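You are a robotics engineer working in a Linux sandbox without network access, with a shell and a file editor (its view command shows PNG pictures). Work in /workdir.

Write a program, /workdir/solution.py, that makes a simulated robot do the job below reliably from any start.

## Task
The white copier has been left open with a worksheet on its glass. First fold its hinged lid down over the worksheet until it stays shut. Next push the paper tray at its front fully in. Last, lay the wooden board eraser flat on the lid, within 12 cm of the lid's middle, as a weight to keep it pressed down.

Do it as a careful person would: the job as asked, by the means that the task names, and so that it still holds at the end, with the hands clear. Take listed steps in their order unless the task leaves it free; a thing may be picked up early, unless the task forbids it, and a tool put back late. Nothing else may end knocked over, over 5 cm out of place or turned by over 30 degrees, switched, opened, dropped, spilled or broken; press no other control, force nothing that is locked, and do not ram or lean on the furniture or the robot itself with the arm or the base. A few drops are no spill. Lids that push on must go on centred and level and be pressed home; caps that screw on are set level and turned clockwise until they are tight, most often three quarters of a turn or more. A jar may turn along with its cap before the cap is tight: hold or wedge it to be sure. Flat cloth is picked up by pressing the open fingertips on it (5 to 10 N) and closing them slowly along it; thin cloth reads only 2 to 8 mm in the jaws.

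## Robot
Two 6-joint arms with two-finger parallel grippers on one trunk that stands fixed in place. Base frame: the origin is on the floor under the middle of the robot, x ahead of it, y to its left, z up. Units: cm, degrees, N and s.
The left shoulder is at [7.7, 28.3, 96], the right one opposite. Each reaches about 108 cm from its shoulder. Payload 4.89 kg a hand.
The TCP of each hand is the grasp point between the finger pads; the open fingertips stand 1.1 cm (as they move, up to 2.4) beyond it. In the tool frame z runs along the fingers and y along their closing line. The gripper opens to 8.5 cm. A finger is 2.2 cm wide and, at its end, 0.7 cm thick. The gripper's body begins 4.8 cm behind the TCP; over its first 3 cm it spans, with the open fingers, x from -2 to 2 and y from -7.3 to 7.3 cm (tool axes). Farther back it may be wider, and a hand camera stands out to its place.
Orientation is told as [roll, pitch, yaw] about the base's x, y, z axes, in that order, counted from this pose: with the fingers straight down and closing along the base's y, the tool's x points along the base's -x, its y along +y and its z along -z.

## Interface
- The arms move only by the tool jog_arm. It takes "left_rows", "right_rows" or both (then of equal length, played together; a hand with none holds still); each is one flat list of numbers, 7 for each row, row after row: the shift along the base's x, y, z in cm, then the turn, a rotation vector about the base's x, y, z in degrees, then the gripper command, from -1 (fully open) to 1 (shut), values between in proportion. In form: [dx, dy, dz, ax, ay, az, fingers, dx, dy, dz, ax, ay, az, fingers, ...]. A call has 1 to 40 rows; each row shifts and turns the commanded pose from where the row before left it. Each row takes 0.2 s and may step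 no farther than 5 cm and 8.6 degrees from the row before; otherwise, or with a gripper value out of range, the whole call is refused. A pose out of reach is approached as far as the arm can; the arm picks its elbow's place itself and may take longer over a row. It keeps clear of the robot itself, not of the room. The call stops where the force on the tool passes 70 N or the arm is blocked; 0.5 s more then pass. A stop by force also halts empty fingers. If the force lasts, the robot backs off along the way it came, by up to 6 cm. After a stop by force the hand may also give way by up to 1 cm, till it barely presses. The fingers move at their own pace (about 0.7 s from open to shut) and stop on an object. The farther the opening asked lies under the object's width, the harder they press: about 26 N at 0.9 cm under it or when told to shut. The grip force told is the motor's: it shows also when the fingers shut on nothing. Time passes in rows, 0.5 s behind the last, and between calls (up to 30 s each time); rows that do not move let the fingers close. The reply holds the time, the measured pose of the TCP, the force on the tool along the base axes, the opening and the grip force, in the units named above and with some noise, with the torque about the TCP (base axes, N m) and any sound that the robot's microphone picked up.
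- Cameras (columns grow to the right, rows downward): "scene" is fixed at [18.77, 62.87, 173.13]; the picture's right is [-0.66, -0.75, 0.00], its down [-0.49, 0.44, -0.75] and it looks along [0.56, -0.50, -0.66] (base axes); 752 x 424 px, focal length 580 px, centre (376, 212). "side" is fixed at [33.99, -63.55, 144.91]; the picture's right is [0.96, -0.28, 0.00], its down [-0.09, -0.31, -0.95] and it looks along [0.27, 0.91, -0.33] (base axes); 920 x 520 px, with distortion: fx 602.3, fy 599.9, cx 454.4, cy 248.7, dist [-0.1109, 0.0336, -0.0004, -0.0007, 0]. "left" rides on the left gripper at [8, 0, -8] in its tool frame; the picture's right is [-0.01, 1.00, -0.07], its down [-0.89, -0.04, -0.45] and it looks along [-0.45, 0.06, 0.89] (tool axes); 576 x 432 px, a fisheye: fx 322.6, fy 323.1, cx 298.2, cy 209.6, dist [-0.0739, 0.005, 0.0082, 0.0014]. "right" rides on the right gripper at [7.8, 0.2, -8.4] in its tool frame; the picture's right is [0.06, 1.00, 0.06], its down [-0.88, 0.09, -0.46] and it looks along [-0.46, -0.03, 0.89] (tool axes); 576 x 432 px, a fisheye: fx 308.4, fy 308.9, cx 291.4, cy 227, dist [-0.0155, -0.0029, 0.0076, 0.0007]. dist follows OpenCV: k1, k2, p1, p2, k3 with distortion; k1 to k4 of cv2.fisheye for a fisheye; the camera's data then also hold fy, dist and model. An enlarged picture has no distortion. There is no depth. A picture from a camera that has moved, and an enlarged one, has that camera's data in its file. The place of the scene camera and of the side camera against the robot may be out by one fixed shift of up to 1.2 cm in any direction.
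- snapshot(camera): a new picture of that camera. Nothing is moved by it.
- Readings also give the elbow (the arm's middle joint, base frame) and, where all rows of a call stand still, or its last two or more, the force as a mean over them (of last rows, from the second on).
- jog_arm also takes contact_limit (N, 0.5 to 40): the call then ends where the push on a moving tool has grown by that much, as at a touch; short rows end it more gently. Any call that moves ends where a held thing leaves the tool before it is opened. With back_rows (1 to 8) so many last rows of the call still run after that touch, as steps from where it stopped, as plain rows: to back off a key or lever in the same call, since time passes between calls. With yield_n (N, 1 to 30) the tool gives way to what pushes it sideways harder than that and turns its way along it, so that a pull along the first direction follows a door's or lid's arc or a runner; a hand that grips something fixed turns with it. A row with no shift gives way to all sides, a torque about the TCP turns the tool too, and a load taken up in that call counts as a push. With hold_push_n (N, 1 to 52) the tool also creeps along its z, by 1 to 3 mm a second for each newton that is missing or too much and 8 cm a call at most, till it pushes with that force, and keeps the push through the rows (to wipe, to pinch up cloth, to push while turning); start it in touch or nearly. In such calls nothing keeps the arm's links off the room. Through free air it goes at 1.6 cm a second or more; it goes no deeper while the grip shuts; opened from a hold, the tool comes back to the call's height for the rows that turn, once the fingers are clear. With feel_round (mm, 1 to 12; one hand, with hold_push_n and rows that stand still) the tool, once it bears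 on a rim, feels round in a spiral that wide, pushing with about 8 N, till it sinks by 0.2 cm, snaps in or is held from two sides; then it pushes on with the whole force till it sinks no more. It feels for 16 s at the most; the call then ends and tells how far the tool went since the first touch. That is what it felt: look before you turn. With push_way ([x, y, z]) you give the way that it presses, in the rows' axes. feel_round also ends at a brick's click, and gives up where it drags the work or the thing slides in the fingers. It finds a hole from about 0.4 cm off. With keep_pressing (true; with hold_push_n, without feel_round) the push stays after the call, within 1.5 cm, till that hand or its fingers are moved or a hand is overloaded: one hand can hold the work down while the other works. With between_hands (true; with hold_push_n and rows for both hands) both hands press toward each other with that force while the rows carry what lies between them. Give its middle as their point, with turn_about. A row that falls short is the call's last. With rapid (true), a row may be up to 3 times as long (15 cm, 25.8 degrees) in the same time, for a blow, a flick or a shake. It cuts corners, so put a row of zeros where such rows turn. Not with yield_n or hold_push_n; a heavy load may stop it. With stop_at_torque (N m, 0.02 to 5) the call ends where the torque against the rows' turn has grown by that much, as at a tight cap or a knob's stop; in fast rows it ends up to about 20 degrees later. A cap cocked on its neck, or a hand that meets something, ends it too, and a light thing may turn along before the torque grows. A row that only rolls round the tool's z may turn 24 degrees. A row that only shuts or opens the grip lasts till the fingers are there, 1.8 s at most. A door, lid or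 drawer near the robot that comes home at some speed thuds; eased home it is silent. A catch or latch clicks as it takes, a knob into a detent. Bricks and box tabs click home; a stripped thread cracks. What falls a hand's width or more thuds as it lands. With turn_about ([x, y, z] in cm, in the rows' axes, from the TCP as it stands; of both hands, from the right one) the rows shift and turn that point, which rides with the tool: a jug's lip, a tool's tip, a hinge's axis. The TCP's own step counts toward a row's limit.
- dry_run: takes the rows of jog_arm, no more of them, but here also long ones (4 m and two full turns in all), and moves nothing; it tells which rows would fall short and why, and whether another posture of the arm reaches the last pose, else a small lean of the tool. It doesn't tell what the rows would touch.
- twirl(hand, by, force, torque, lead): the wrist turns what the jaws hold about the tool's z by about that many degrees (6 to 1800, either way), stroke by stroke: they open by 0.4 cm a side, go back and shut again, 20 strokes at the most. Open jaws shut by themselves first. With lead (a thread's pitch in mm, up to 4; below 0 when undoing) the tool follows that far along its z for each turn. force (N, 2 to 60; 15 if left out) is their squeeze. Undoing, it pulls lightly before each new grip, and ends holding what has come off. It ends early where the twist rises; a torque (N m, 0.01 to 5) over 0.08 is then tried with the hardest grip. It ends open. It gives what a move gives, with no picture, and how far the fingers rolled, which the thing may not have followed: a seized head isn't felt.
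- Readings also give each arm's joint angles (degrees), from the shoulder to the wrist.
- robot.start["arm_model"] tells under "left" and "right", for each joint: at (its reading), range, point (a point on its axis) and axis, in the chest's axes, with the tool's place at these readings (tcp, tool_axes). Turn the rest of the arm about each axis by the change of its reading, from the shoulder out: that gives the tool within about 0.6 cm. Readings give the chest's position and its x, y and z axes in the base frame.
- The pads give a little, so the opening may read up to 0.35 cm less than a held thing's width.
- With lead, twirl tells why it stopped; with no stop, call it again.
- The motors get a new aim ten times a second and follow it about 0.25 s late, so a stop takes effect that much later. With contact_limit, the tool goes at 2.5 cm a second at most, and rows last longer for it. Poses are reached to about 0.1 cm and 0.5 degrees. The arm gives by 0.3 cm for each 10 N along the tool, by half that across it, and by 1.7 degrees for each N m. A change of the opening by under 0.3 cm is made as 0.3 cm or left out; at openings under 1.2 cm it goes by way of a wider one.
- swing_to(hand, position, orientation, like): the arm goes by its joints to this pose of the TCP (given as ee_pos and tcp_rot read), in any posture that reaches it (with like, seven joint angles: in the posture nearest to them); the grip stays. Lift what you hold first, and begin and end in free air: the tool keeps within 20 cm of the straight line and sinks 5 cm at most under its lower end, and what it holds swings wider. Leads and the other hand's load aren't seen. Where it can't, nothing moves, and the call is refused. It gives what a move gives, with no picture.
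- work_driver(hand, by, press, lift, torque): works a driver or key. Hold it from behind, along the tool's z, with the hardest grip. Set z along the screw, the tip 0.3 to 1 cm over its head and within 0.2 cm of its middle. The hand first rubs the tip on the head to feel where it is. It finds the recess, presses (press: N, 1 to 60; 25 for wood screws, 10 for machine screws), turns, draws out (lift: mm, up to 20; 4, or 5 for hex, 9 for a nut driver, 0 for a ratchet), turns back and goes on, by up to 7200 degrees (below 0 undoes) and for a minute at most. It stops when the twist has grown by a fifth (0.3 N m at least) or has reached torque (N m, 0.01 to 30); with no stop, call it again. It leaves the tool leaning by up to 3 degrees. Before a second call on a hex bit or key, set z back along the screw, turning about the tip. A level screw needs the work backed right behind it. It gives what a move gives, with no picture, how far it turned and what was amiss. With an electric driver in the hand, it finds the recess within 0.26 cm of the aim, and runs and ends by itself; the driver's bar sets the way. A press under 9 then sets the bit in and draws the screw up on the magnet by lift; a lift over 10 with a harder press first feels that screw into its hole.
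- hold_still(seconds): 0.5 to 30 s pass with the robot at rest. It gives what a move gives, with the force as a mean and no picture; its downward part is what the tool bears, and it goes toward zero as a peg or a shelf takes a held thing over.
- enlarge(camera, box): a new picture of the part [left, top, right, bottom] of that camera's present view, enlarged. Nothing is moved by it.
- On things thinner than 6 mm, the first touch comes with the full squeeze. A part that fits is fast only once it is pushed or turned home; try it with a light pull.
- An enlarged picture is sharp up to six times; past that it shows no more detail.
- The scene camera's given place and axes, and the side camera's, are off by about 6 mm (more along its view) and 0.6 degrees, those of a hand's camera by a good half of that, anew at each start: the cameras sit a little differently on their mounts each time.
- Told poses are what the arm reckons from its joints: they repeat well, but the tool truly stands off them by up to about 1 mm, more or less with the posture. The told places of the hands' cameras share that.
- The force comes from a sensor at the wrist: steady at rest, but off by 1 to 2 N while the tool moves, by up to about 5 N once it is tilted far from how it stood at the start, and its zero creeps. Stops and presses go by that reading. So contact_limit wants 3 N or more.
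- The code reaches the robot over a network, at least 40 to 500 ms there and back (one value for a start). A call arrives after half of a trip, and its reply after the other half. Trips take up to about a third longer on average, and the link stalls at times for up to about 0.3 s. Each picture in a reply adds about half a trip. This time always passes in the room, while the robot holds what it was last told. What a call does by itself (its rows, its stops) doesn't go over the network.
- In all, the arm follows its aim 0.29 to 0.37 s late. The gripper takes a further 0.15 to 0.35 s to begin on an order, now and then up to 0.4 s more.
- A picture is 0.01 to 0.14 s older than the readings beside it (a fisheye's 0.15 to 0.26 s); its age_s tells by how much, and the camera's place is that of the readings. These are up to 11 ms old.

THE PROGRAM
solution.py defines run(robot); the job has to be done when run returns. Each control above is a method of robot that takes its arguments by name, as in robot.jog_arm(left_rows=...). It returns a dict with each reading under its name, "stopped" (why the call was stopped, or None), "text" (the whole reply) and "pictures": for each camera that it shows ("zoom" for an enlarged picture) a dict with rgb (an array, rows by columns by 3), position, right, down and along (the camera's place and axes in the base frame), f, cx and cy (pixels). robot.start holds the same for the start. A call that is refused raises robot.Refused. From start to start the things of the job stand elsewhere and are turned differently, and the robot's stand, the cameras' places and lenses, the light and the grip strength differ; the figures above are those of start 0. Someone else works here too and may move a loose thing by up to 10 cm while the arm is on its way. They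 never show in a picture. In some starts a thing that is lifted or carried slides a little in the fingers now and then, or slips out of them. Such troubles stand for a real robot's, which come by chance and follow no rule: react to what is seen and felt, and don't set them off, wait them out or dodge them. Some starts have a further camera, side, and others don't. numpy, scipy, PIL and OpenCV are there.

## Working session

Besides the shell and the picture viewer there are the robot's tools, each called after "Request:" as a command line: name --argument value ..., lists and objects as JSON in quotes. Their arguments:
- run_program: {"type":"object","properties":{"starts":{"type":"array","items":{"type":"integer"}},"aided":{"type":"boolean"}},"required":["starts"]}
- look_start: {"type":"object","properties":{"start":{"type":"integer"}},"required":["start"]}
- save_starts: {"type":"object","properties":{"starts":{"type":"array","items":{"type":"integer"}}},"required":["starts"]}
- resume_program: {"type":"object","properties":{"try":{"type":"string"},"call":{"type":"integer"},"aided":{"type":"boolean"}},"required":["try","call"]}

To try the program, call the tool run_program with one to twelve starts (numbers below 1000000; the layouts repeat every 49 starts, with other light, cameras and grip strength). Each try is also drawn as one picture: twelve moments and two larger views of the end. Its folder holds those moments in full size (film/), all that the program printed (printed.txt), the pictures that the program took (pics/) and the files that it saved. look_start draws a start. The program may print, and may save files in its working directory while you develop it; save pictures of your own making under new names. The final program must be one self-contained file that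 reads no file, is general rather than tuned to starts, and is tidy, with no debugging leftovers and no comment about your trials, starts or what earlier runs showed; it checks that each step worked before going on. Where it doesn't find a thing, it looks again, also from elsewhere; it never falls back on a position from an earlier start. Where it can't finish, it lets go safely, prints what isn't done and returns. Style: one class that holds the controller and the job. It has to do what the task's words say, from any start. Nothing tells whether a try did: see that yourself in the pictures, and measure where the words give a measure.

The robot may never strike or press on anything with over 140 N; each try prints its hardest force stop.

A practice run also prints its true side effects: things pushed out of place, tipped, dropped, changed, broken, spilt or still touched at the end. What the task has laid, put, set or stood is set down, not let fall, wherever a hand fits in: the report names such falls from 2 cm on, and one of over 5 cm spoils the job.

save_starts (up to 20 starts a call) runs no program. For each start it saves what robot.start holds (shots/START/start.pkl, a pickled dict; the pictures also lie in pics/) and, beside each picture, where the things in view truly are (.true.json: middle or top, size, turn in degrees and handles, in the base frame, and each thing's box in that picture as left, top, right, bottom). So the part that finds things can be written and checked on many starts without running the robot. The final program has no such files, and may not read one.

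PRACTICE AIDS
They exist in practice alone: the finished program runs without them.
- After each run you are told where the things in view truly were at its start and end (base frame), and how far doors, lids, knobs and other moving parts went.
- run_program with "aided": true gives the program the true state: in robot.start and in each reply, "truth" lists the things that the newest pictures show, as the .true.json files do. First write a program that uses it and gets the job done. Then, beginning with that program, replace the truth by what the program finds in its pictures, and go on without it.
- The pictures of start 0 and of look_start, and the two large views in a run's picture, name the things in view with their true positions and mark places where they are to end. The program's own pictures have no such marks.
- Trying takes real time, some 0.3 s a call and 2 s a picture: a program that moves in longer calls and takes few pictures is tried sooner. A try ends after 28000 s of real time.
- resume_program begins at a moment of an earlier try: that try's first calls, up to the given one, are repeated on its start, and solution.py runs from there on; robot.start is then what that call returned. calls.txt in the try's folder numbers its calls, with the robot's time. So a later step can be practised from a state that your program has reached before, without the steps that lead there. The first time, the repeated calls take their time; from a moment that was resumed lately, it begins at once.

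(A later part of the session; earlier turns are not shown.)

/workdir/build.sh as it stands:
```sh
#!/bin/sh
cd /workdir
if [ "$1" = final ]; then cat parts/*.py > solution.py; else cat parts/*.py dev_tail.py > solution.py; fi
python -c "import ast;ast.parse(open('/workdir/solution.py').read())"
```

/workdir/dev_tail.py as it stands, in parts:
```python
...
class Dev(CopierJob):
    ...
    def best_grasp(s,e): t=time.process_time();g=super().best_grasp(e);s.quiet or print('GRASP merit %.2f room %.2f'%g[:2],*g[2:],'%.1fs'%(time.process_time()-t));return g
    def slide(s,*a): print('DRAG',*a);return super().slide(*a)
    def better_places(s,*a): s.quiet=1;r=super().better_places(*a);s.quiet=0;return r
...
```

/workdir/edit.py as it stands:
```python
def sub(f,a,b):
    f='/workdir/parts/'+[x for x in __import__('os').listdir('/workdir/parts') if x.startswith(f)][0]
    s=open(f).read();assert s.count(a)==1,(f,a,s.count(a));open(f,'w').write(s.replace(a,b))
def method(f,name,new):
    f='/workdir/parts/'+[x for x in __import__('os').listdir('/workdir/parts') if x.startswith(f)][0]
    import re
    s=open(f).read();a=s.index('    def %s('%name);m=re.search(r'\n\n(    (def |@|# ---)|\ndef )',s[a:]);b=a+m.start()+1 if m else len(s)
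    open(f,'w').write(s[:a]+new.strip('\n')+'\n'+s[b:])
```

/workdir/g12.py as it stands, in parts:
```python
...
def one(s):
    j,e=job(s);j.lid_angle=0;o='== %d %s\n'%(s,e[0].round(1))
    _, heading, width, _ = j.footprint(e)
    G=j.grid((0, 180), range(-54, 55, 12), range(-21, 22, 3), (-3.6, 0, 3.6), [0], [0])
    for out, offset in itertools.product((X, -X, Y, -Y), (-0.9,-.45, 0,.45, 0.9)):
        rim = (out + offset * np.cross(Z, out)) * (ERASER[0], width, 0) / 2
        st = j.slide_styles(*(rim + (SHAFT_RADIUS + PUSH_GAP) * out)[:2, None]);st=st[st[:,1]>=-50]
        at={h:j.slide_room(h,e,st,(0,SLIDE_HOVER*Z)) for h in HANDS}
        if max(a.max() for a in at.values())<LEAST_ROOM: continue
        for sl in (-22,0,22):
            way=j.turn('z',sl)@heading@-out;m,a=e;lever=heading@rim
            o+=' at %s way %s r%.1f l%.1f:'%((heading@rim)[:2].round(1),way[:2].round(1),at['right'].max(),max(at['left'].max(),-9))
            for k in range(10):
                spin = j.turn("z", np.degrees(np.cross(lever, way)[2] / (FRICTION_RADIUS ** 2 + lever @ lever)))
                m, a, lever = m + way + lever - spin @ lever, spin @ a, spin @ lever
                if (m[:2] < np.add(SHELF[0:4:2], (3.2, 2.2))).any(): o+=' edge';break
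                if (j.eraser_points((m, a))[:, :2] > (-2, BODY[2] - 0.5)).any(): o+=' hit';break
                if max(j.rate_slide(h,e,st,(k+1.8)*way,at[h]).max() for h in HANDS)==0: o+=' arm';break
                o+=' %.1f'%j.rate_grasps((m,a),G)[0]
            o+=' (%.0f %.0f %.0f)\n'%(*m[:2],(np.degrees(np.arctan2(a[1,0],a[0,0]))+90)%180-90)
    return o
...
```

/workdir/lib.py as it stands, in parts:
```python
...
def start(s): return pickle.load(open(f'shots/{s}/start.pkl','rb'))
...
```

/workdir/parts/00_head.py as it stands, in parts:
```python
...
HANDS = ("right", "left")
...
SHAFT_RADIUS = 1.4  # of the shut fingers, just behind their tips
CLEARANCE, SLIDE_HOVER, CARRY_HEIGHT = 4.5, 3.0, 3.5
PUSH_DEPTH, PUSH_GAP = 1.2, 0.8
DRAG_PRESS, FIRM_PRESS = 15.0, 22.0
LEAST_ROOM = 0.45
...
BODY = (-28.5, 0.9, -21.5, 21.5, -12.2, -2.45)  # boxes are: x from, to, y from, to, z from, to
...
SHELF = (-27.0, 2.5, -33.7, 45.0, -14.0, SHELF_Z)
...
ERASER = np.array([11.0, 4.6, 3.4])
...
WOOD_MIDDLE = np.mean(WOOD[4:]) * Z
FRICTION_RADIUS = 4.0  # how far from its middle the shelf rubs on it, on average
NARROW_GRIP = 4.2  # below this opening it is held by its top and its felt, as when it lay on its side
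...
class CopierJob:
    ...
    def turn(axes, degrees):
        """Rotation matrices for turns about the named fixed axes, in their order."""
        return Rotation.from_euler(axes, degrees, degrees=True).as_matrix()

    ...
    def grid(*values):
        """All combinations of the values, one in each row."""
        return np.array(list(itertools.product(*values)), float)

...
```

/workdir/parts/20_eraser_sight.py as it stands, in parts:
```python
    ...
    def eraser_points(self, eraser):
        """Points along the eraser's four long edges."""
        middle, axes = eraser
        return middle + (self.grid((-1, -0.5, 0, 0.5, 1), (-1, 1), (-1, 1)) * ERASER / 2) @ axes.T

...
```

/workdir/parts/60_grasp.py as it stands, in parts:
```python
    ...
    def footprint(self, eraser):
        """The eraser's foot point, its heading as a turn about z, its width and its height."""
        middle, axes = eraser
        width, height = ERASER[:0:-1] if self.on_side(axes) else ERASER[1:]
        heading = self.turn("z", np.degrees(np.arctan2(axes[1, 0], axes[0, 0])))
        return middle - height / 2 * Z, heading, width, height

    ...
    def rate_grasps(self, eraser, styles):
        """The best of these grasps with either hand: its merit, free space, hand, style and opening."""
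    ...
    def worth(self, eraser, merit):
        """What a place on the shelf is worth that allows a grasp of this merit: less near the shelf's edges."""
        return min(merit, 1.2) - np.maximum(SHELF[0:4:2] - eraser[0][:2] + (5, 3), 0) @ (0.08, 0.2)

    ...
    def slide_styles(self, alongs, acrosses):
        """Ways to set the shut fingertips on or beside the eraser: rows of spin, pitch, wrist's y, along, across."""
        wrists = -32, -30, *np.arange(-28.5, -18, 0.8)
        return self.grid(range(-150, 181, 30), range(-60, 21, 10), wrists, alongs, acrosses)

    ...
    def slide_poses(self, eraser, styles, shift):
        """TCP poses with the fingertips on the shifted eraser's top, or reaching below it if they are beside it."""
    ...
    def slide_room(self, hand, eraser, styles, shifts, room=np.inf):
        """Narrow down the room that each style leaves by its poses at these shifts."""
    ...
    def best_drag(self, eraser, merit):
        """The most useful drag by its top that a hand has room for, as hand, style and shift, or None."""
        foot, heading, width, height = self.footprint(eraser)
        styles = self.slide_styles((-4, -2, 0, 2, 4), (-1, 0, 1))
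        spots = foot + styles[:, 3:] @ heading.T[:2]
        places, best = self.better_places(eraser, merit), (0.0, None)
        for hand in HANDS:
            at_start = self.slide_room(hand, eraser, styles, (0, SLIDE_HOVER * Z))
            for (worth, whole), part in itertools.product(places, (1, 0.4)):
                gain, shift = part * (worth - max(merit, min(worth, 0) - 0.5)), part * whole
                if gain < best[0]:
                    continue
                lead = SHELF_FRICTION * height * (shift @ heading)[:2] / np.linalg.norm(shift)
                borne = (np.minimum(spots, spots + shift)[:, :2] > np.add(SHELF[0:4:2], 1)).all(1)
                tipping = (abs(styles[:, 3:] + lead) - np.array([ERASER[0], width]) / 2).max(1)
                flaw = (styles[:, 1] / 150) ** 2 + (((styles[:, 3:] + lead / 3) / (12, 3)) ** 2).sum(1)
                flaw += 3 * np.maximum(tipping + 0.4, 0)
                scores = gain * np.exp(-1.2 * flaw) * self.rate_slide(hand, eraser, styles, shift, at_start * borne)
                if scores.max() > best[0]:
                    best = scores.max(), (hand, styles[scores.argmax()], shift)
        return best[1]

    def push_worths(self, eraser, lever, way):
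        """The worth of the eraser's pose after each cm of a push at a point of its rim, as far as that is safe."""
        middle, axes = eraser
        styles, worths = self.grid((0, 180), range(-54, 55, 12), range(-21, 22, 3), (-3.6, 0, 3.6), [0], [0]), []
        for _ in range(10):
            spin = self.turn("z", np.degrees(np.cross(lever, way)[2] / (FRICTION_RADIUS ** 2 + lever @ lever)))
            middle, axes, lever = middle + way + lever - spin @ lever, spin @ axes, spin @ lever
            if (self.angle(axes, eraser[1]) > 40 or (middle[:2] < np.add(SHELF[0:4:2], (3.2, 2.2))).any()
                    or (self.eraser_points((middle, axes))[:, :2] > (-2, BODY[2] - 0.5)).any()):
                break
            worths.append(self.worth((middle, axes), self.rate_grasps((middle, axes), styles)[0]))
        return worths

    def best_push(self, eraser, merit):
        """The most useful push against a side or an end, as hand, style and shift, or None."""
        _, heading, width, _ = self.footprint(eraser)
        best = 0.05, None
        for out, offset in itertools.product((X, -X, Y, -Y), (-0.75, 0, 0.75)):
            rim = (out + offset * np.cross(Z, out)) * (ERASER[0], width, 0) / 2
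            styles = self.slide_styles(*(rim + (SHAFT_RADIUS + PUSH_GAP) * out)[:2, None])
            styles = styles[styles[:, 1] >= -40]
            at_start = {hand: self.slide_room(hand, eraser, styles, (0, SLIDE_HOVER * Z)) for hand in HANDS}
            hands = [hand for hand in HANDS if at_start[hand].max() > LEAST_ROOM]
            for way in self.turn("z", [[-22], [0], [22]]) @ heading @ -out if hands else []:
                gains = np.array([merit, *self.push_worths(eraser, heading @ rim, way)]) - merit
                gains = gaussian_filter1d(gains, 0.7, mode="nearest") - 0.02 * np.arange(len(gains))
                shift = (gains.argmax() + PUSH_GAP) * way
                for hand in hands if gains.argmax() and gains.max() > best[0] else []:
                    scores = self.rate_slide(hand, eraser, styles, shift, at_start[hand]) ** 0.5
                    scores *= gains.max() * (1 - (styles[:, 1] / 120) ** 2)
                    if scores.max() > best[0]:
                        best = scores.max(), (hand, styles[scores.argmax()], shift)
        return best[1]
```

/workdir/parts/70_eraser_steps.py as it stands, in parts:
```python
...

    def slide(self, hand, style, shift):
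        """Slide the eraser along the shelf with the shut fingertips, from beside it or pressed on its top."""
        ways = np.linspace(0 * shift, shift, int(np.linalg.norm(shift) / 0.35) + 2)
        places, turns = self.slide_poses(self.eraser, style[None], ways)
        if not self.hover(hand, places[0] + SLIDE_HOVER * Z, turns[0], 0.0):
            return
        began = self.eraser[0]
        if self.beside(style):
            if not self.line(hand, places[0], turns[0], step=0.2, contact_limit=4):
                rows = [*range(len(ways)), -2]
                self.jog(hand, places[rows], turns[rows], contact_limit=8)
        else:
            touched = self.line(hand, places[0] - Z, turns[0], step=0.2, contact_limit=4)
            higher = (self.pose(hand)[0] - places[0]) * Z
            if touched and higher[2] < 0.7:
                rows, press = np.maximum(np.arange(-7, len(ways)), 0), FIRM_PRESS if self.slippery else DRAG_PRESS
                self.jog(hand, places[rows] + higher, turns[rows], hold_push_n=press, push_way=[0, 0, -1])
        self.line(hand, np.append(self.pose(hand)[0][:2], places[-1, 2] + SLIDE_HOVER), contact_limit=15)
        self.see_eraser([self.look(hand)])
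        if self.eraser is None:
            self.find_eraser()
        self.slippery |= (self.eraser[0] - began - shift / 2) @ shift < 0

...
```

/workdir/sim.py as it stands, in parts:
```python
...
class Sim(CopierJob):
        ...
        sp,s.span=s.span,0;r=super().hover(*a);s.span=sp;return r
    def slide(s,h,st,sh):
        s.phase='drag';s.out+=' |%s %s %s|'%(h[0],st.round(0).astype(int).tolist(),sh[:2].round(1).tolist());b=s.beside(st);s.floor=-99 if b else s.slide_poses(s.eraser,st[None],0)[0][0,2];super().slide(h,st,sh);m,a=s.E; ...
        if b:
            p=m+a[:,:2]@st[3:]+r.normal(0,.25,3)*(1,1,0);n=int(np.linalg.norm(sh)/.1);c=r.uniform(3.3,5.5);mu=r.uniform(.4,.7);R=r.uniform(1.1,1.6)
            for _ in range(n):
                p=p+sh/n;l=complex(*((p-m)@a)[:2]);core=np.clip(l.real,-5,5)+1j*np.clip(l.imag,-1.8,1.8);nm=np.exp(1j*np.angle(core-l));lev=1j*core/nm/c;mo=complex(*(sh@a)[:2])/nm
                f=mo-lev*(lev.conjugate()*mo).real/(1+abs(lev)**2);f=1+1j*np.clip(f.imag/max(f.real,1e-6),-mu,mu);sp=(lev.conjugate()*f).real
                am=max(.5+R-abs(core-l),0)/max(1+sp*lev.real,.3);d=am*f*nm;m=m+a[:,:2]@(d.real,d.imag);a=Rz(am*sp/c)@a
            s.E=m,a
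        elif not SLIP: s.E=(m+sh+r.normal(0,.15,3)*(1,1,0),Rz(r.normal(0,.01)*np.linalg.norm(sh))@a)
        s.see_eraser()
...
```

```bash
cd /workdir && for d in runs/035_*; do echo "== $d"; awk '/^DRAG/{p=1} /^(PICK|SURVEY)/{p=0} /^(DRAG|ERASER|GRASP|PICK|TROUBLE)/{print} p&&/stopped|thud|sound/{print}' $d/printed.txt | sed 's/  */ /g;s/ tilt 0//g' | cut -c1-135; done
```

```text
== runs/035_start10
ERASER [-11.81 -29.67 -10.49] -3 TRUE [-11.91 -29.49 -10.58] -3 0
GRASP merit -0.67 room -0.06 right [180. 6. 8. 0.5 0. 0. ] 6.5 0.2s
DRAG right [ 0. -20. -23.7 -7.7 1.72] [-7.37 -2.54 0. ]
ERASER None TRUE [-17.31 -25.14 -10.58] -4 0
ERASER [-17.4 -25.35 -10.49] -4 TRUE [-17.32 -25.14 -10.58] -4 0
GRASP merit -3.90 room -2.05 right [180. 10. -6.5 -1.8 0. 0. ] 6.5 0.2s
DRAG right [-60. -40. -25.3 7.7 1.72] [ 3.42 -1.65 0. ]
ERASER [-17.29 -25.2 -10.49] -4 TRUE [-17.32 -25.14 -10.58] -4 0
ERASER None TRUE [-15.61 -25.13 -10.58] -0 0
ERASER [-15.51 -25.4 -10.49] 0 TRUE [-15.6 -25.12 -10.58] -0 0
GRASP merit -3.82 room -2.04 right [ 0. -12. 6. -0.5 0. 0. ] 6.5 0.3s
DRAG right [ 90. -10. -23.7 0. 0. ] [-7.99 -3.2 0. ]
ERASER [-15.57 -25.26 -10.48] 0 TRUE [-15.6 -25.12 -10.58] -0 0
 163.3 r 20 [-15.24 -26.1 -6.31] F [-0.7 0.6 1.3] op 0.0 gap 0.81 4 stopped in row 18 (right hand): the force on the tool changed by as
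ERASER [-23.5 -28.51 -10.5 ] -1 TRUE [-23.6 -28.36 -10.58] -1 0
GRASP merit 0.48 room 0.99 right [ 0. -50. -10.5 -3.6 0. 0. ] 6.5 0.3s
PICK
ERASER [-23.5 -28.51 -10.5 ] -1 TRUE [-23.6 -28.36 -10.58] -1 0
ERASER None TRUE [-14.52 -3.8 1.62] -1 0
ERASER [-14.56 -3.98 1.7 ] -1 TRUE [-14.57 -3.81 1.62] -1 0
== runs/035_start12
ERASER [-15.67 -26.46 -10.46] 6 TRUE [-15.58 -26.39 -10.56] 6 0
GRASP merit -1.48 room -0.27 left [ 0. -44. 5. -4.1 0. 0. ] 6.5 0.4s
DRAG left [-120. -40. -28.5 7.7 0. ] [-8.75 -0.94 0. ]
ERASER [-15.67 -26.46 -10.46] 6 TRUE [-15.64 -26.42 -10.57] 6 0
ERASER [-23.96 -27.27 -10.5 ] 6 TRUE [-24.11 -27.33 -10.57] 6 0
GRASP merit 0.92 room 1.61 left [ 0. -44. 4.5 -3.1 0. 0. ] 6.5 0.4s
PICK
ERASER [-23.9 -27.28 -10.49] 6 TRUE [-24.11 -27.33 -10.57] 6 0
ERASER [-14.49 -4.68 1.69] 6 TRUE [-14.6 -4.75 1.63] 6 0
== runs/035_start22
ERASER [-13.15 -27.68 -10.49] -7 TRUE [-13.04 -27.59 -10.49] -8 0
GRASP merit -0.91 room -0.14 right [ 0. 32. -8.5 -0.5 0. 0. ] 6.5 0.4s
DRAG right [-90. -10. -27.7 7.7 -1.72] [ 6.74 -0.87 0. ]
ERASER [-13.15 -27.68 -10.49] -7 TRUE [-13.04 -27.59 -10.49] -8 0
ERASER [ -7.59 -28.97 -10.5 ] -13 TRUE [ -7.63 -28.9 -10.49] -13 0
GRASP merit 0.44 room 0.79 right [180. 32. 0. -2.3 1. 0. ] 8.5 0.3s
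PICK
ERASER [ -7.52 -28.89 -10.5 ] -13 TRUE [ -7.63 -28.9 -10.49] -13 0
ERASER [-14.46 -4.07 1.69] -14 TRUE [-14.56 -4.14 1.71] -15 0
== runs/035_start23
ERASER [-16.07 -30.64 -10.47] 6 TRUE [-16.14 -30.85 -10.45] 5 0
GRASP merit 0.13 room 0.52 right [ 0. -2. -11.5 -1.8 0. 0. ] 6.5 0.3s
DRAG right [-150. 0. -24.5 -7.7 -1.72] [ 7.49 -2.19 0. ]
ERASER [-12.83 -25.23 -10.5 ] 6 TRUE [-12.66 -25.15 -10.45] 6 0
GRASP merit -3.69 room -1.75 right [ 0. -36. 3.5 -3.6 0. 0. ] 6.5 0.3s
DRAG right [ 90. -10. -24.5 0. 0. ] [-10.67 -3.37 0. ]
ERASER [-12.59 -25.01 -10.51] 6 TRUE [-12.66 -25.15 -10.45] 6 0
 162.3 r 20 [-12.48 -25.54 -6.38] F [ 0.5 -0.2 0.8] op 0.0 gap 0.83 4 stopped in row 19 (right hand): the force on the tool changed by 
ERASER [-23.15 -29.26 -10.5 ] 21 TRUE [-23.2 -29.33 -10.45] 21 0
GRASP merit 0.53 room 1.08 right [ 0. -12. -16.5 -3.6 0. 0. ] 7.0 0.3s
PICK
ERASER [-23.03 -29.32 -10.5 ] 21 TRUE [-23.2 -29.33 -10.45] 21 0
ERASER [-14.31 -4.5 1.69] 19 TRUE [-14.32 -4.49 1.75] 19 0
== runs/035_start24
ERASER [-18.04 -28.59 -10.5 ] 43 TRUE [-17.98 -28.62 -10.46] 43 0
GRASP merit -1.73 room -0.44 right [ 0. 10. -18. -2.3 0. 0. ] 7.0 0.3s
DRAG left [-150. -40. -26.9 -4.12 4.5 ] [ 2.08 -5.41 0. ]
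ERASER [-18.09 -28.49 -10.5 ] 43 TRUE [-18.07 -28.61 -10.45] 43 0
ERASER [-16.44 -30.21 -10.49] 65 TRUE [-16.5 -30.33 -10.45] 65 0
GRASP merit -1.80 room -0.28 right [ 0. 18. -22. -2.3 0. 0. ] 7.0 0.3s
DRAG right [ 0. -30. -18.9 -2. -1. ] [-7.06 0.41 0. ]
ERASER [-16.38 -30.26 -10.49] 65 TRUE [-16.5 -30.33 -10.45] 65 0
 160.8 r 21 [-16.62 -31.79 -6.27] F [0.3 0.1 1. ] op 0.0 gap 0.84 4 stopped in row 20 (right hand): the force on the tool changed by as
ERASER [-23.48 -29.89 -10.49] 66 TRUE [-23.59 -29.93 -10.45] 66 0
GRASP merit -0.15 room 2.00 left [ 0. 8. -24. -3.6 1. 0. ] 8.5 0.4s
PICK
ERASER [-23.49 -29.95 -10.48] 66 TRUE [-23.59 -29.93 -10.45] 66 0
ERASER [-21.77 -30.63 -10.47] 71 TRUE [-21.8 -30.65 -10.45] 71 0
GRASP merit -0.47 room 0.31 right [ 0. 30. -11. -3.6 0. 0. ] 6.5 0.4s
DRAG left [-150. -30. -27.7 0. 4.5] [ 1.37 -1.17 0. ]
ERASER [-21.83 -30.51 -10.47] 72 TRUE [-21.8 -30.65 -10.45] 71 0
ERASER [-21.04 -30.9 -10.47] 73 TRUE [-21.01 -31.06 -10.45] 73 0
GRASP merit -0.38 room 0.48 right [ 0. 32. -14. -4.1 0. 0. ] 7.0 0.4s
PICK
ERASER [-21.08 -31.07 -10.46] 73 TRUE [-21.01 -31.06 -10.45] 73 0
ERASER [-14.39 -4.05 1.7 ] -58 TRUE [-14.31 -4.06 1.75] -58 0
== runs/035_start32
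ERASER [-13.81 -28.17 -10.44] 7 TRUE [-13.77 -28.1 -10.5 ] 6 0
GRASP merit -1.91 room -0.82 right [ 0. -6. -6. -1.8 0. 0. ] 6.5 0.2s
DRAG right [ 30. -10. -22.9 -7.7 -1.72] [ 6.56 -1.8 0. ]
ERASER [-13.81 -28.17 -10.44] 7 TRUE [-13.77 -28.1 -10.5 ] 6 0
ERASER [-10.88 -27.41 -10.49] 13 TRUE [-11.02 -27.29 -10.5 ] 13 0
GRASP merit -2.21 room -0.82 right [ 0. -10. -7.5 -4.1 0. 0. ] 6.5 0.2s
DRAG right [ 60. -10. -22.9 -2. 0. ] [-10.12 -2.39 0. ]
ERASER [-10.9 -27.31 -10.49] 13 TRUE [-11.02 -27.29 -10.5 ] 13 0
 134.4 r 21 [-13.16 -28.56 -6.25] F [ 1.1 -0.7 0.4] op 0.0 gap 0.81 4 stopped in row 20 (right hand): the force on the tool changed by 
ERASER [-21.01 -30.02 -10.49] 12 TRUE [-21.15 -29.95 -10.5 ] 11 0
GRASP merit -0.56 room 0.22 right [ 0. 14. -11. -3.6 0. 0. ] 6.5 0.3s
DRAG right [-90. -40. -22.9 -4.12 4.5 ] [-0.69 -3.74 0. ]
ERASER [-21.36 -29.98 -10.49] 11 TRUE [-21.15 -29.95 -10.5 ] 11 0
ERASER [-21.09 -31.72 -10.49] 25 TRUE [-20.82 -31.73 -10.5 ] 25 0
GRASP merit 0.59 room 0.87 right [ 0. 16. -14. -1.8 0. 0. ] 7.0 0.3s
PICK
ERASER [-20.8 -31.85 -10.47] 26 TRUE [-20.82 -31.73 -10.5 ] 25 0
ERASER [-18.37 -6.94 1.7 ] -84 TRUE [-18.46 -6.99 1.7 ] -85 0
== runs/035_start5
ERASER [-11.59 -28.5 -10.49] -2 TRUE [-11.7 -28.82 -10.56] -2 0
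GRASP merit -1.13 room -0.37 right [ 0. 12. 3. -0.5 0. 0. ] 6.5 0.3s
DRAG right [ 0. -20. -24.5 -7.7 1.72] [-7.32 -2.69 0. ]
ERASER [-11.6 -28.99 -10.49] -2 TRUE [-11.7 -28.82 -10.56] -2 0
ERASER [-16.52 -28.32 -10.49] -15 TRUE [-16.66 -28.09 -10.56] -15 0
GRASP merit -0.48 room 0.26 right [180. 28. 1. -3.1 1. 0. ] 8.5 0.2s
DRAG right [120. -40. -25.3 7.7 1.72] [ 6.22 -4.7 0. ]
ERASER [-16.4 -27.89 -10.49] -15 TRUE [-16.66 -28.09 -10.56] -15 0
ERASER [-12.55 -28.84 -10.5 ] -6 TRUE [-12.82 -29.05 -10.56] -6 0
GRASP merit -0.88 room -0.15 right [180. 18. 3.5 -2.3 0. 0. ] 6.5 0.2s
DRAG right [ 0. -20. -24.5 -7.7 1.72] [-7.48 -2.2 0. ]
ERASER [-12.65 -29.21 -10.49] -6 TRUE [-12.82 -29.05 -10.56] -6 0
ERASER [-17.27 -28.28 -10.49] -18 TRUE [-17.46 -28.04 -10.56] -18 0
GRASP merit -0.30 room 0.47 right [180. 26. 2. -4.1 1. 0. ] 8.5 0.2s
DRAG right [ 60. -40. -26.1 7.7 0. ] [ 6.78 -5.61 0. ]
ERASER [-17. -27.95 -10.48] -18 TRUE [-17.46 -28.04 -10.56] -18 0
ERASER [-10.35 -30.39 -10.48] -7 TRUE [-10.91 -30.48 -10.56] -7 0
GRASP merit 0.17 room 0.51 right [180. 20. 8.5 -1.3 0. 0. ] 6.5 0.2s
PICK
ERASER [-10.67 -30.64 -10.48] -7 TRUE [-10.91 -30.48 -10.56] -7 0
ERASER [-14.33 -3.98 1.69] -7 TRUE [-14.44 -3.78 1.64] -7 0
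== runs/035_start9
ERASER [-11.18 -31.6 -10.5 ] 1 TRUE [-11.01 -31.84 -10.52] 1 0
GRASP merit -2.54 room -0.85 right [ 0. -14. -21. -1.3 0. 0. ] 7.0 0.2s
DRAG right [ 30. -20. -19.7 -4.12 -4.5 ] [-2.23 5.36 0. ]
ERASER [-11.09 -31.93 -10.5 ] 0 TRUE [-11.01 -31.84 -10.52] 1 0
ERASER [-10.69 -29.81 -10.5 ] -19 TRUE [-10.57 -29.67 -10.52] -19 0
GRASP merit -1.94 room -0.74 right [ 0. -34. -8.5 1.8 0. 0. ] 6.5 0.3s
DRAG right [150. -20. -19.7 -2. -1. ] [-10.31 -1.19 0. ]
ERASER [-10.71 -29.66 -10.5 ] -19 TRUE [-10.57 -29.67 -10.52] -19 0
 139.7 r 21 [-13.31 -30.18 -6.31] F [ 0.4 -1.1 1.3] op 0.0 gap 0.49 4 stopped in row 20 (right hand): the force on the tool changed by 
ERASER [-20.97 -30.7 -10.5 ] -20 TRUE [-20.85 -30.77 -10.52] -19 0
GRASP merit 0.99 room 1.38 left [ 0. -34. 9.5 -1.3 0. 0. ] 6.5 0.4s
PICK
ERASER [-20.82 -30.62 -10.5 ] -19 TRUE [-20.96 -30.69 -10.54] -19 0
ERASER [-14.37 -4.02 1.7 ] -20 TRUE [-20.86 -30.7 -6.14] -20 1
```

```bash
cd /workdir && grep -n -A11 "^DRAG" runs/035_start5/printed.txt | sed 's/  */ /g' | cut -c1-120 | head -30; grep -A14 "^PICK" runs/035_start24/printed.txt | sed 's/  */ /g' | cut -c1-150 | head -16; ls runs/035_start5/pics | tail -30 | grep png | tr '\n' ' '; cat mont.py
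```

```text
58:DRAG right [ 0. -20. -24.5 -7.7 1.72] [-7.32 -2.69 0. ]
59- plan 15 0.2s room 1.16
60- 96.7 r 10 [ -5.62 -26.47 3.14] F [-0.1 1.4 0.7] op 0.0 gap 3.20 
61- 101.2 r 11 [ -4.4 -30.11 -4.64] F [-0. 1.2 1. ] op 0.0 gap 1.19 15
62- view 18 right
63-ERASER [-11.6 -28.99 -10.49] -2 tilt 0 TRUE [-11.7 -28.82 -10.56] -2 tilt 0 0
64- 105.5 r 16 [ -4.41 -30.31 -7.72] F [0.1 1.5 0.8] op 0.0 gap 1.24 4
65- 111.2 r 25 [-11.38 -32.61 -7.65] F [0.5 1.5 0.2] op 0.0 gap 1.64 8
66- 113.2 r 4 [-11.31 -32.6 -4.68] F [ 0.2 1.7 -0.2] op 0.0 gap 1.62 15
67- view 19 right
68-ERASER [-16.52 -28.32 -10.49] -15 tilt 0 TRUE [-16.66 -28.09 -10.56] -15 tilt 0 0
69-GRASP merit -0.48 room 0.26 right [180. 28. 1. -3.1 1. 0. ] 8.5 0.2s
70:DRAG right [120. -40. -25.3 7.7 1.72] [ 6.22 -4.7 0. ]
71- plan 20 0.1s room 1.56
72- 119.0 r 4 [-10.72 -31.76 -1.86] F [0.3 1.6 0.3] op 0.0 gap 2.60 15
73- 124.6 r 24 [-20.77 -27.14 0.56] F [1.3 2.5 1.2] op 0.0 gap 3.25 
74- 128.2 r 8 [-25.23 -27.89 -4.89] F [0.8 2.5 0.7] op 0.0 gap 1.69 15
75- view 20 right
76-ERASER [-16.4 -27.89 -10.49] -15 tilt 0 TRUE [-16.66 -28.09 -10.56] -15 tilt 0 0
77- 132.3 r 15 [-25.21 -27.87 -7.87] F [0.7 2.2 0.8] op 0.0 gap 1.59 4
78- 138.0 r 25 [-19.27 -32.25 -7.91] F [0.7 2.5 0.4] op 0.0 gap 1.05 8
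79- 140.0 r 4 [-19.33 -32.25 -4.89] F [0.5 2.5 0.3] op 0.0 gap 1.05 15
80- view 21 right
81-ERASER [-12.55 -28.84 -10.5 ] -6 tilt 0 TRUE [-12.82 -29.05 -10.56] -6 tilt 0 0
--
83:DRAG right [ 0. -20. -24.5 -7.7 1.72] [-7.48 -2.2 0. ]
84- plan 21 0.1s room 1.05
85- 146.3 r 6 [-16.42 -30.73 -1.29] F [0.6 2.6 0.4] op 0.0 gap 2.66 15
86- 151.9 r 24 [ -5.62 -30.98 -0.7 ] F [0.2 1.7 0.5] op 0.0 gap 2.70 
87- 154.4 r 7 [ -5.46 -31.02 -4.7 ] F [0.1 1. 0.9] op 0.0 gap 1.41 15
PICK
 plan 34 0.2s room 1.06
 175.8 r 11 [-23.18 -30.14 2.36] F [ 0.2 -0.5 -0.9] op 0.0 gap 2.61 15
 181.9 r 25 [-72.16 -14.3 30.2 ] F [ 0.5 0.1 -0.2] op 0.0 gap 7.00 
 184.3 l 4 [-81.79 9.57 42.6 ] F [-0.2 -0.7 -0.5] op 8.53 gap 7.00 
 plan 50 0.3s room 3.03
 189.7 l 21 [-36.9 -10.85 22.75] F [ 0.1 -0.3 0.6] op 8.53 gap 7.00 
 194.8 l 21 [-27.98 -31.43 -4.41] F [ 0.4 -0.7 0. ] op 8.53 gap 3.10 
 view 24 left
ERASER [-23.49 -29.95 -10.48] 66 tilt 0 TRUE [-23.59 -29.93 -10.45] 66 tilt 0 0
 196.1 l 1 [-28.11 -31.52 -4.44] F [ 0.2 -0.7 0.4] op 8.53 gap 2.97 7
 199.3 l 12 [-26.48 -32.22 -8.54] F [ 0.5 -0.5 -0.1] op 8.53 gap 2.02 7
 204.4 l 9 [-26.36 -32.39 -7.66] F [-0.8 -0.8 1.8] op 4.33 gap 2.51 stopped in row 9 (left hand): the held thing left the tool; the comman
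 206.1 l 4 [-26.28 -32.39 -6.62] F [-2.2 0. 6.7] op 0.0 gap 2.74 stopped in row 3 (left hand): the held thing left the tool; the comman
 209.1 l 4 [-26.28 -32.37 -6.64] F [ 0.2 -1. 0.2] op 8.53 gap 2.72 
--
046_side.png 050_right.png 054_right.png 060_right.png 066_right.png 075_right.png 080_right.png 089_right.png 094_right.png 102_right.png 107_right.png 118_right.png 125_right.png 129_right.png 134_right.png import sys,pickle,numpy as np,cv2
def mont(ims,cols,out,scale=1.0):
    h=max(i.shape[0] for i in ims);w=max(i.shape[1] for i in ims)
    rows=(len(ims)+cols-1)//cols
    M=np.zeros((rows*h,cols*w,3),np.uint8)
    for k,i in enumerate(ims):
        M[k//cols*h:k//cols*h+i.shape[0],k%cols*w:k%cols*w+i.shape[1]]=i
    if scale!=1: M=cv2.resize(M,None,fx=scale,fy=scale,interpolation=cv2.INTER_AREA)
    cv2.imwrite(out,M[...,::-1])
if __name__=='__main__':
    cam=sys.argv[1]; ims=[]
    for s in sys.argv[3:]:
        d=pickle.load(open(f'shots/{s}/start.pkl','rb'))
        im=d['pictures'][cam]['rgb'].copy()
        cv2.putText(im,s,(5,25),0,0.8,(255,255,0),2); ims.append(im)
    mont(ims,3,sys.argv[2])
```

```bash
cd /workdir && export OMP_NUM_THREADS=1 && cp -r parts parts_v4 && cat > t.py <<'EOF'
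from edit import *
sub('00','FRICTION_RADIUS = 4.0','FRICTION_RADIUS = 5.5')
sub('00','PUSH_DEPTH, PUSH_GAP = 1.2, 0.8','PUSH_DEPTH, PUSH_GAP = 1.0, 0.7')
method('60','rate_slide','''
    def rate_slide(self, hand, eraser, styles, way, at_start):
        """How well each style serves for the fingertips' way, from 0 to 1, given the room at its start."""
        shifts = way[-1], way[len(way) // 2], way[-1] + SLIDE_HOVER * Z
        room = self.slide_room(hand, eraser, styles, shifts, at_start)
        return (0.4 + np.minimum(room, 1.2) / 2) * (room > LEAST_ROOM) * (1 if hand in self.surveyed else 0.8)
''')
sub('60','The most useful drag by its top that a hand has room for, as hand, style and shift, or None.','The most useful drag by its top that a hand has room for, as hand, style and way, or None.')
sub('60','''                scores = gain * np.exp(-1.2 * flaw) * self.rate_slide(hand, eraser, styles, shift, at_start * borne)
                if scores.max() > best[0]:
                    best = scores.max(), (hand, styles[scores.argmax()], shift)
''','''                way = np.linspace(0 * shift, shift, int(np.linalg.norm(shift) / SLIDE_STEP) + 2)
                scores = gain * np.exp(-1.2 * flaw) * self.rate_slide(hand, eraser, styles, way, at_start * borne)
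                if scores.max() > best[0]:
                    best = scores.max(), (hand, styles[scores.argmax()], way)
''')
sub('00','PUSH_DEPTH, PUSH_GAP = 1.0, 0.7','PUSH_DEPTH, PUSH_GAP, SLIDE_STEP = 1.0, 0.7, 0.35')
method('60','push_worths','''
    def pushes(self, eraser, finger, inward):
        """Ever longer pushes square to a face, from a point of the eraser's frame: the way and the pose after it."""
        (middle, axes), heading = eraser, self.footprint(eraser)[1]
        spin = self.turn("z", np.degrees(SLIDE_STEP * np.cross(finger, inward)[2] / FRICTION_RADIUS ** 2))
        way = [middle + heading @ (finger + gone * inward) for gone in np.linspace(0, PUSH_GAP, 3)]
        for step in range(1, 31):
            middle, axes, heading = middle + SLIDE_STEP * heading @ inward, spin @ axes, spin @ heading
            if ((middle[:2] < np.add(SHELF[0:4:2], (3.2, 2.2))) & (middle[:2] < eraser[0][:2])).any():
                return
            if (self.eraser_points((middle, axes))[:, :2] > (-2, BODY[2])).any():
                return
            way.append(middle + heading @ (finger + PUSH_GAP * inward))
            if step % 3 == 0:
                yield np.array(way) - way[0], (middle, axes)
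''')
method('60','best_push','''
    def best_push(self, eraser, merit):
        """The most useful push against a side or an end, as hand, style and way, or None."""
        size = np.array([ERASER[0], self.footprint(eraser)[2], 0])
        grasps = self.grid((0, 180), range(-54, 55, 12), range(-21, 22, 2), (-3.6, 0, 3.6), [0], [0])
        best = 0.1, None
        for out, offset in itertools.product((X, -X, Y, -Y), (-0.75, -0.35, 0, 0.35, 0.75)):
            finger = (out + offset * np.cross(Z, out)) * size / 2 + (SHAFT_RADIUS + PUSH_GAP) * out
            styles = self.slide_styles(*finger[:2, None])
            styles = styles[styles[:, 1] >= -40]
            at_start = {hand: self.slide_room(hand, eraser, styles, (0, SLIDE_HOVER * Z)) for hand in HANDS}
            hands = [hand for hand in HANDS if at_start[hand].max() > LEAST_ROOM]
            for way, pushed in self.pushes(eraser, finger, -out) if hands else []:
                gain = self.worth(pushed, self.rate_grasps(pushed, grasps)[0]) - merit - 0.005 * len(way)
                for hand in hands if gain > best[0] else []:
                    scores = gain * self.rate_slide(hand, eraser, styles, way, at_start[hand]) ** 0.5
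                    scores *= 1 - (styles[:, 1] / 120) ** 2
                    if scores.max() > best[0]:
                        best = scores.max(), (hand, styles[scores.argmax()], way)
        return best[1]
''')
sub('70','''    def slide(self, hand, style, shift):''','''    def slide(self, hand, style, way):''')
sub('70','''        ways = np.linspace(0 * shift, shift, int(np.linalg.norm(shift) / 0.35) + 2)
        places, turns = self.slide_poses(self.eraser, style[None], ways)''','''        places, turns = self.slide_poses(self.eraser, style[None], way)''')
sub('70','[*range(len(ways)), -2]','[*range(len(way)), -2]')
sub('70','np.arange(-7, len(ways))','np.arange(-7, len(way))')
sub('70','(self.eraser[0] - began - shift / 2) @ shift < 0','(self.eraser[0] - began - way[-1] / 2) @ way[-1] < 0')
s=open('sim.py').read()
s=s.replace("def slide(s,h,st,sh):\n        s.phase","def slide(s,h,st,W):\n        sh=W[-1];s.phase").replace("super().slide(h,st,sh)","super().slide(h,st,W)")
s=s.replace("n=int(np.linalg.norm(sh)/.1);c=r.uniform(3.3,5.5);mu=r.uniform(.4,.7)","n=4;c=r.uniform(5,6.5);mu=r.uniform(.05,.2)").replace("for _ in range(n):","for sh in np.repeat(np.diff(W,axis=0),4,0):")
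open('sim.py','w').write(s)
s=open('dev_tail.py').read().replace("print('DRAG',*a);","print('DRAG',*a[:2],a[2][-1]);");open('dev_tail.py','w').write(s)
EOF
python t.py && ./build.sh && SLIP=1 timeout 570 python sim.py "[5,6,9,10,12,20,21,22,23,24,30,32,34]" > v/slip.txt; python - <<'EOF'
import re,itertools
for l in open('/workdir/v/slip.txt'):
    p=re.split(r'(?= \|[rl] )',l.strip());print(''.join(k+('x%d'%n if (n:=len(list(g)))>1 else '') for k,g in itertools.groupby(p))[:620].replace(', ',','))
EOF
```

```text
5/0 r r (-11.5 -29.1 -2) m-0.73 r-0.12 |r [60,-10,-24,0,0] [-12.0,0.5]| (-11.5 -29.1 -2) m-0.73 r-0.12x9 |r [60,-10,-24,0,0] [-12.0,0.5]| (-11.5 -29.1 -2) m-0.73 r-0.12 FAIL drag no hand fits in beside the eraser least 1.42 drag cap 1.42 cpu 75s t 276
6/0 l r (-11.5 -26.8 -16) m0.22 r1.01 |l [-90,0,-30,0,1] [-0.5,-3.0]| (-11.5 -26.8 -16) m0.22 r1.01 |l [90,-10,-30,4,4] [-0.5,-4.1]| (-12.2 -29.3 -31) m1.45 r2.23 PICK l [0.0,-6.0,5.5,1.3,0.0,0.0] LAID 0 least 0.89 drag tip 0.89 cpu 15s t 144
9/0 l r (-11.1 -31.8 1) m-2.59 r-0.76 |r [0,-30,-20,-2,0] [-9.9,-0.2]| (-11.1 -31.8 1) m-2.59 r-0.76 |r [0,-20,-20,-4,-4] [-0.7,4.1]| (-11.2 -30.0 -16) m-2.06 r-0.85 |r [150,-20,-20,-2,-1] [-9.8,-1.0]| (-11.2 -30.0 -16) m-2.06 r-0.85x9 |r [150,-20,-20,-2,-1] [-9.8,-1.0]| FAIL drag the eraser did not come to lie on the lid least 0.87 drag bump 0.87 cpu 77s t 361
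10/0 r r (-12.0 -29.7 -3) m-0.68 r-0.07 |r [60,-10,-23,-2,0] [-11.5,1.1]| (-12.0 -29.7 -3) m-0.68 r-0.07 |r [-120,-20,-25,8,-2] [4.3,0.7]| (-9.1 -29.9 -14) m-0.20 r0.47 PICK r [180.0,20.0,9.0,-4.1,0.0,0.0] LAID 0 least 0.47 pick cpl 0.47 cpu 13s t 142
12/0 l r (-15.6 -26.3 6) m-1.62 r-0.36 |r [120,-20,-27,-4,0] [-1.4,-3.5]| (-15.6 -26.3 6) m-1.62 r-0.36 |l [-120,-40,-28,8,0] [-8.0,-0.9]| (-22.6 -26.9 4) m0.60 r1.04 PICK r [0.0,-52.0,-0.5,-3.6,0.0,0.0] LAID 0 least 0.78 drag cpl 0.78 cpu 14s t 153
20/0 r r (-16.9 -27.8 -14) m-1.69 r-0.46 |r [60,-10,-23,0,0] [-6.6,-2.0]| (-16.9 -27.8 -14) m-1.69 r-0.46x11 |r [60,-10,-23,0,0] [-6.6,-2.0]| FAIL drag the eraser did not come to lie on the lid least 0.89 drag bump 0.89 cpu 70s t 337
21/0 r r (-9.1 -29.2 -89) m0.42 r1.83 |r [-120,-30,-28,0,1] [-7.9,-0.6]| (-9.1 -29.2 -89) m0.42 r1.83 PICK r [180.0,-10.0,23.5,1.8,0.0,0.0] LAID 0 least 1.59 drag cap 1.59 cpu 10s t 117
22/0 r l (-13.1 -27.6 -8) m-0.94 r-0.20 |r [60,0,-24,0,0] [-3.9,-3.4]| (-13.1 -27.6 -8) m-0.94 r-0.20 |r [-90,-10,-28,0,4] [-0.5,-3.8]| (-13.4 -30.4 -7) m1.06 r1.02 PICK r [0.0,-18.0,-4.0,0.0,0.0,0.0] LAID 0 least 0.53 drag tip 0.53 cpu 14s t 148
23/0 r r (-15.8 -30.8 5) m0.25 r0.61 |r [60,-10,-24,0,0] [-7.7,2.2]| (-15.8 -30.8 5) m0.25 r0.61 |r [0,0,-24,8,-2] [-7.8,-2.0]| (-22.3 -31.0 -13) m0.68 r1.03 PICK r [0.0,-50.0,-0.5,-3.1,0.0,0.0] LAID 0 least 1.03 pick cpl 1.03 cpu 14s t 134
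24/0 r r (-18.1 -28.6 43) m-1.71 r-0.45 |l [0,-40,-24,-2,0] [-5.4,-0.0]| (-18.1 -28.6 43) m-1.71 r-0.45 |r [30,-20,-20,-4,-4] [-4.4,3.8]| (-20.4 -26.0 21) m0.27 r1.10 PICK l [0.0,-46.0,-10.0,-4.1,-1.0,0.0] LAID 0 least 0.44 pick cpl 0.44 cpu 16s t 164
30/0 r r (-15.9 -26.9 9) m-2.25 r-1.00 |r [120,-10,-24,0,0] [-7.6,-1.7]| (-15.9 -26.9 9) m-2.25 r-1.00x11 |r [120,-10,-24,0,0] [-7.6,-1.7]| FAIL drag the eraser did not come to lie on the lid least 1.01 drag cap 1.01 cpu 84s t 272
32/0 r r (-13.6 -28.3 6) m-1.90 r-0.78 |r [90,-10,-23,0,0] [-9.9,-1.5]| (-13.6 -28.3 6) m-1.90 r-0.78x11 |r [90,-10,-23,0,0] [-9.9,-1.5]| FAIL drag the eraser did not come to lie on the lid least 0.91 drag bump 0.91 cpu 67s t 329
34/0 r l (-17.0 -27.4 10) m0.40 r0.89 |r [60,0,-27,0,0] [-4.0,-2.4]| (-17.0 -27.4 10) m0.40 r0.89 PICK r [0.0,-46.0,0.0,-4.1,0.0,0.0] LAID 0 least 0.89 pick cpl 0.89 cpu 11s t 115
```

```bash
cd /workdir && awk '/^DRAG/{p=1;print} p&&/ 4 stopped/{print substr($0,1,70);getline; print substr($0,1,190); p=0}' runs/034_start79/printed.txt | sed 's/  */ /g' | cut -c1-150 | head -45; for d in runs/*_start30; do echo $d; grep -E "^(DRAG|ERASER)" $d/printed.txt | sed 's/  */ /g' | head -5; done
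```

```text
DRAG right [ 60. -10. -24.5 -2. 0. ] [-7.61 -1.68 0. ] 15.0
 117.8 r 20 [-17.67 -27.28 -6.37] F [-1.1 -0.5 0.7] op 0.0 gap 0.93
 125.0 r 31 [-25.8 -29.55 -8.72] F [-0.6 -0.4 0.5] op 0.0 gap 1.03 
DRAG right [120. -10. -24.5 0. 0. ] [-7.58 -1.89 0. ] 15.0
 162.2 r 20 [-15.21 -27.07 -6.22] F [-1.8 -0.6 1.7] op 0.0 gap 0.95
 169.4 r 31 [-22.82 -28.77 -6.33] F [-4. 2.2 11.8] op 0.0 gap 0.94 
DRAG right [120. -10. -24.5 0. 0. ] [-7.39 -1.88 0. ] 22.0
 188.8 r 21 [-15.37 -27.13 -6.23] F [-1.2 0.3 0.7] op 0.0 gap 0.76
 195.8 r 30 [-22.89 -28.73 -6.23] F [-5.7 4. 19.6] op 0.0 gap 1.02 
DRAG right [120. -10. -24.5 0. 0. ] [-7.19 -1.83 0. ] 30.0
 215.4 r 21 [-15.58 -27.19 -6.22] F [-5. 0.6 7.3] op 0.0 gap 0.90
 221.2 r 30 [-19.95 -28.19 -6.18] F [-1.1 -0. 1.2] op 0.0 gap 0.99 stops so far: 1, the hardest at 70 N stopped in row 25 (right hand): the force on t
DRAG right [120. -10. -24.5 0. 0. ] [-7.2 -1.83 0. ] 30.0
DRAG right [ 60. -10. -24.5 -2. 0. ] [-6.94 -1.77 0. ] 30.0
DRAG right [ 60. -10. -24.5 0. 0. ] [-5.24 -1.08 0. ] 30.0
DRAG right [ 60. -10. -24.5 0. 0. ] [-5.16 -1.07 0. ] 30.0
DRAG right [ 60. -10. -23.7 -2. 0. ] [-4.42 -0.7 0. ] 30.0
DRAG right [ 60. -10. -23.7 -2. 0. ] [-4.16 -0.66 0. ] 30.0
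DRAG right [ 90. -10. -23.7 0. 0. ] [-11.83 0.82 0. ] 15.0
DRAG right [ 90. -10. -23.7 0. 0. ] [-11.87 1.68 0. ] 22.0
DRAG right [ 90. -10. -23.7 0. 0. ] [-12.28 2.43 0. ] 30.0
runs/006_start30
runs/009_start30
runs/019_start30
ERASER [-16.13 -26.91 -10.44] 8 tilt 0 TRUE [-16.06 -26.85 -10.45] 9 tilt 0 0
ERASER [-16.19 -26.97 -10.45] 8 tilt 0 TRUE [-16.06 -26.85 -10.45] 9 tilt 0 0
ERASER [-12.46 -26.34 -10.5 ] 19 tilt 0 TRUE [-12.41 -26.2 -10.45] 20 tilt 0 0
ERASER [-12.46 -26.34 -10.5 ] 19 tilt 0 TRUE [-12.41 -26.2 -10.45] 20 tilt 0 0
ERASER [-11.99 -26.01 -10.5 ] 21 tilt 0 TRUE [-12.1 -26.12 -10.45] 21 tilt 0 0
runs/020_start30
ERASER [-16.09 -26.9 -10.45] 8 tilt 0 TRUE [-16.05 -26.83 -10.45] 9 tilt 0 0
DRAG right [-120. -20. -24.9] room 0.96 -3 -3.5 6
ERASER [-16.1 -27.02 -10.46] 9 tilt 0 TRUE [-16.05 -26.83 -10.45] 9 tilt 0 0
DRAGGED [-3.44 0.03 -0.04] [ 0.63 -1.05 6.5 ]
ERASER [-19.42 -27.29 -10.5 ] 4 tilt 0 TRUE [-19.37 -27.11 -10.45] 4 tilt 0 0
runs/021_start30
ERASER [-16.12 -26.92 -10.45] 8 tilt 0 TRUE [-16.06 -26.84 -10.46] 9 tilt 0 0
DRAG right [ 60. -10. -24.5 -2. 0. ] [-7.38 -1.68 0. ]
ERASER [-16.05 -26.81 -10.46] 8 tilt 0 TRUE [-16.06 -26.84 -10.46] 9 tilt 0 0
ERASER [-23.49 -28.67 -10.51] 17 tilt 0 TRUE [-23.61 -28.72 -10.46] 17 tilt 0 0
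ERASER [-23.4 -28.66 -10.5 ] 17 tilt 0 TRUE [-23.61 -28.72 -10.46] 17 tilt 0 0
```

```bash
cd /workdir && sed -n '110,116p;121,133p;196,202p;212,224p;225,240p' runs/034_start79/printed.txt | sed 's/  */ /g;s/stops so far: 1, the hardest at 70 N//' | cut -c1-130 | grep -v -E "view|plan|GRASP"
```

```text
DRAG right [120. -10. -24.5 0. 0. ] [-7.2 -1.83 0. ] 30.0
 234.3 r 13 [-15.55 -27.09 -3.17] F [-0.9 -0.2 -0.1] op 0.0 gap 1.14 15 
ERASER [-16.32 -26.73 -10.48] 12 tilt 0 
 239.6 r 20 [-15.62 -27.1 -6.22] F [-2.7 1.1 3.5] op 0.0 gap 0.90 4  stopped in row 17 (right hand): the force on the tool changed
 246.5 r 30 [-22.86 -28.84 -6.25] F [-7.7 1.7 30.4] op 0.0 gap 0.99 
DRAG right [ 60. -10. -24.5 -2. 0. ] [-6.94 -1.77 0. ] 30.0
 258.4 r 9 [-20.8 -27.24 -3.37] F [-1.5 0.2 -0.6] op 0.0 gap 2.51 15 
 261.0 r 6 [-19.82 -26.89 -3.43] F [-0.9 -0.3 0.1] op 0.0 gap 2.63 
 265.7 r 17 [-18.37 -27.44 -3.26] F [-1.8 -0.6 0.1] op 0.0 gap 1.21 15 
ERASER [-16.61 -26.82 -10.47] 11 tilt 0 
 271.3 r 21 [-18.32 -27.4 -6.38] F [-1.6 -0.1 1. ] op 0.0 gap 0.94 4  stopped in row 19 (right hand): the force on the tool change
 278.2 r 29 [-25.71 -29.4 -6.51] F [-9. 3.2 26.4] op 0.0 gap 1.11 
 280.5 r 4 [-25.66 -29.61 -4.98] F [-0.9 -0.1 -0.8] op 0.0 gap 1.05 15 
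ERASER None 
SURVEY right [-16. -23.5 -8.8]
DRAG right [ 60. -10. -23.7 -2. 0. ] [-4.16 -0.66 0. ] 30.0
 425.5 r 14 [-20.19 -23.72 5.51] F [-0.8 0.3 -0.4] op 0.0 gap 3.17 
 431.2 r 14 [-21.66 -28.92 -3.27] F [-1. 0.6 0.6] op 0.0 gap 1.52 15 
ERASER [-11.57 -29.4 -10.49] 10 tilt 0 
DRAG right [ 90. -10. -23.7 0. 0. ] [-11.83 0.82 0. ] 15.0
 453.2 r 10 [-10.53 -24.36 5.21] F [-1.2 0.1 0.9] op 0.0 gap 3.23 
 458.7 r 12 [-11.43 -30. -3.21] F [-0.5 0.3 0.5] op 0.0 gap 1.22 15 
ERASER [-11.65 -29.36 -10.47] 10 tilt 0 
 464.4 r 20 [-11.42 -29.96 -6.19] F [-0.8 -0.1 0.8] op 0.0 gap 1.22 4  stopped in row 19 (right hand): the force on the tool chang
 469.8 r 21 [-15.59 -29.68 -6.21] F [ 7.4 -0.8 14.6] op 0.0 gap 1.24 
 475.0 r 21 [-23.3 -29.14 -9.61] F [ 6.3 -0.4 12.8] op 0.0 gap 0.24 
 477.2 r 4 [-23.74 -29.17 -7.5 ] F [-1.2 0.1 -0.4] op 0.0 gap 0.57 15 
ERASER [-11.63 -30.28 -10.47] 0 tilt 0 
DRAG right [ 90. -10. -23.7 0. 0. ] [-11.87 1.68 0. ] 22.0
 489.9 r 16 [-23.33 -24.9 4.41] F [-0.8 -1. -0.2] op 0.0 gap 2.65 15 
 492.2 r 5 [-26.81 -17.96 9.95] F [-0.9 -0.7 0.2] op 0.0 gap 7.00 
 496.1 r 12 [-10.61 -24.82 5.35] F [-0.9 1.1 0.4] op 0.0 gap 3.34 
 501.7 r 12 [-11.4 -30.69 -3.08] F [-2.1 -0.1 0.1] op 0.0 gap 1.32 15 
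ERASER [-11.66 -30.24 -10.45] 0 tilt 0 
 507.0 r 20 [-11.46 -30.7 -6.17] F [-1.7 0.2 1.8] op 0.0 gap 1.23 4  stopped in row 18 (right hand): the force on the tool changed
 512.5 r 22 [-15.49 -30.18 -6.18] F [11.6 -1.9 22.7] op 0.0 gap 1.46 
 517.7 r 21 [-23.23 -29.21 -9.59] F [11.8 -2.3 22.5] op 0.0 gap 0.41 
 520.0 r 4 [-23.85 -29.1 -7.92] F [-1.1 -0.4 0. ] op 0.0 gap 0.63 15 
ERASER [-11.22 -31.03 -10.45] -7 tilt 0 
```

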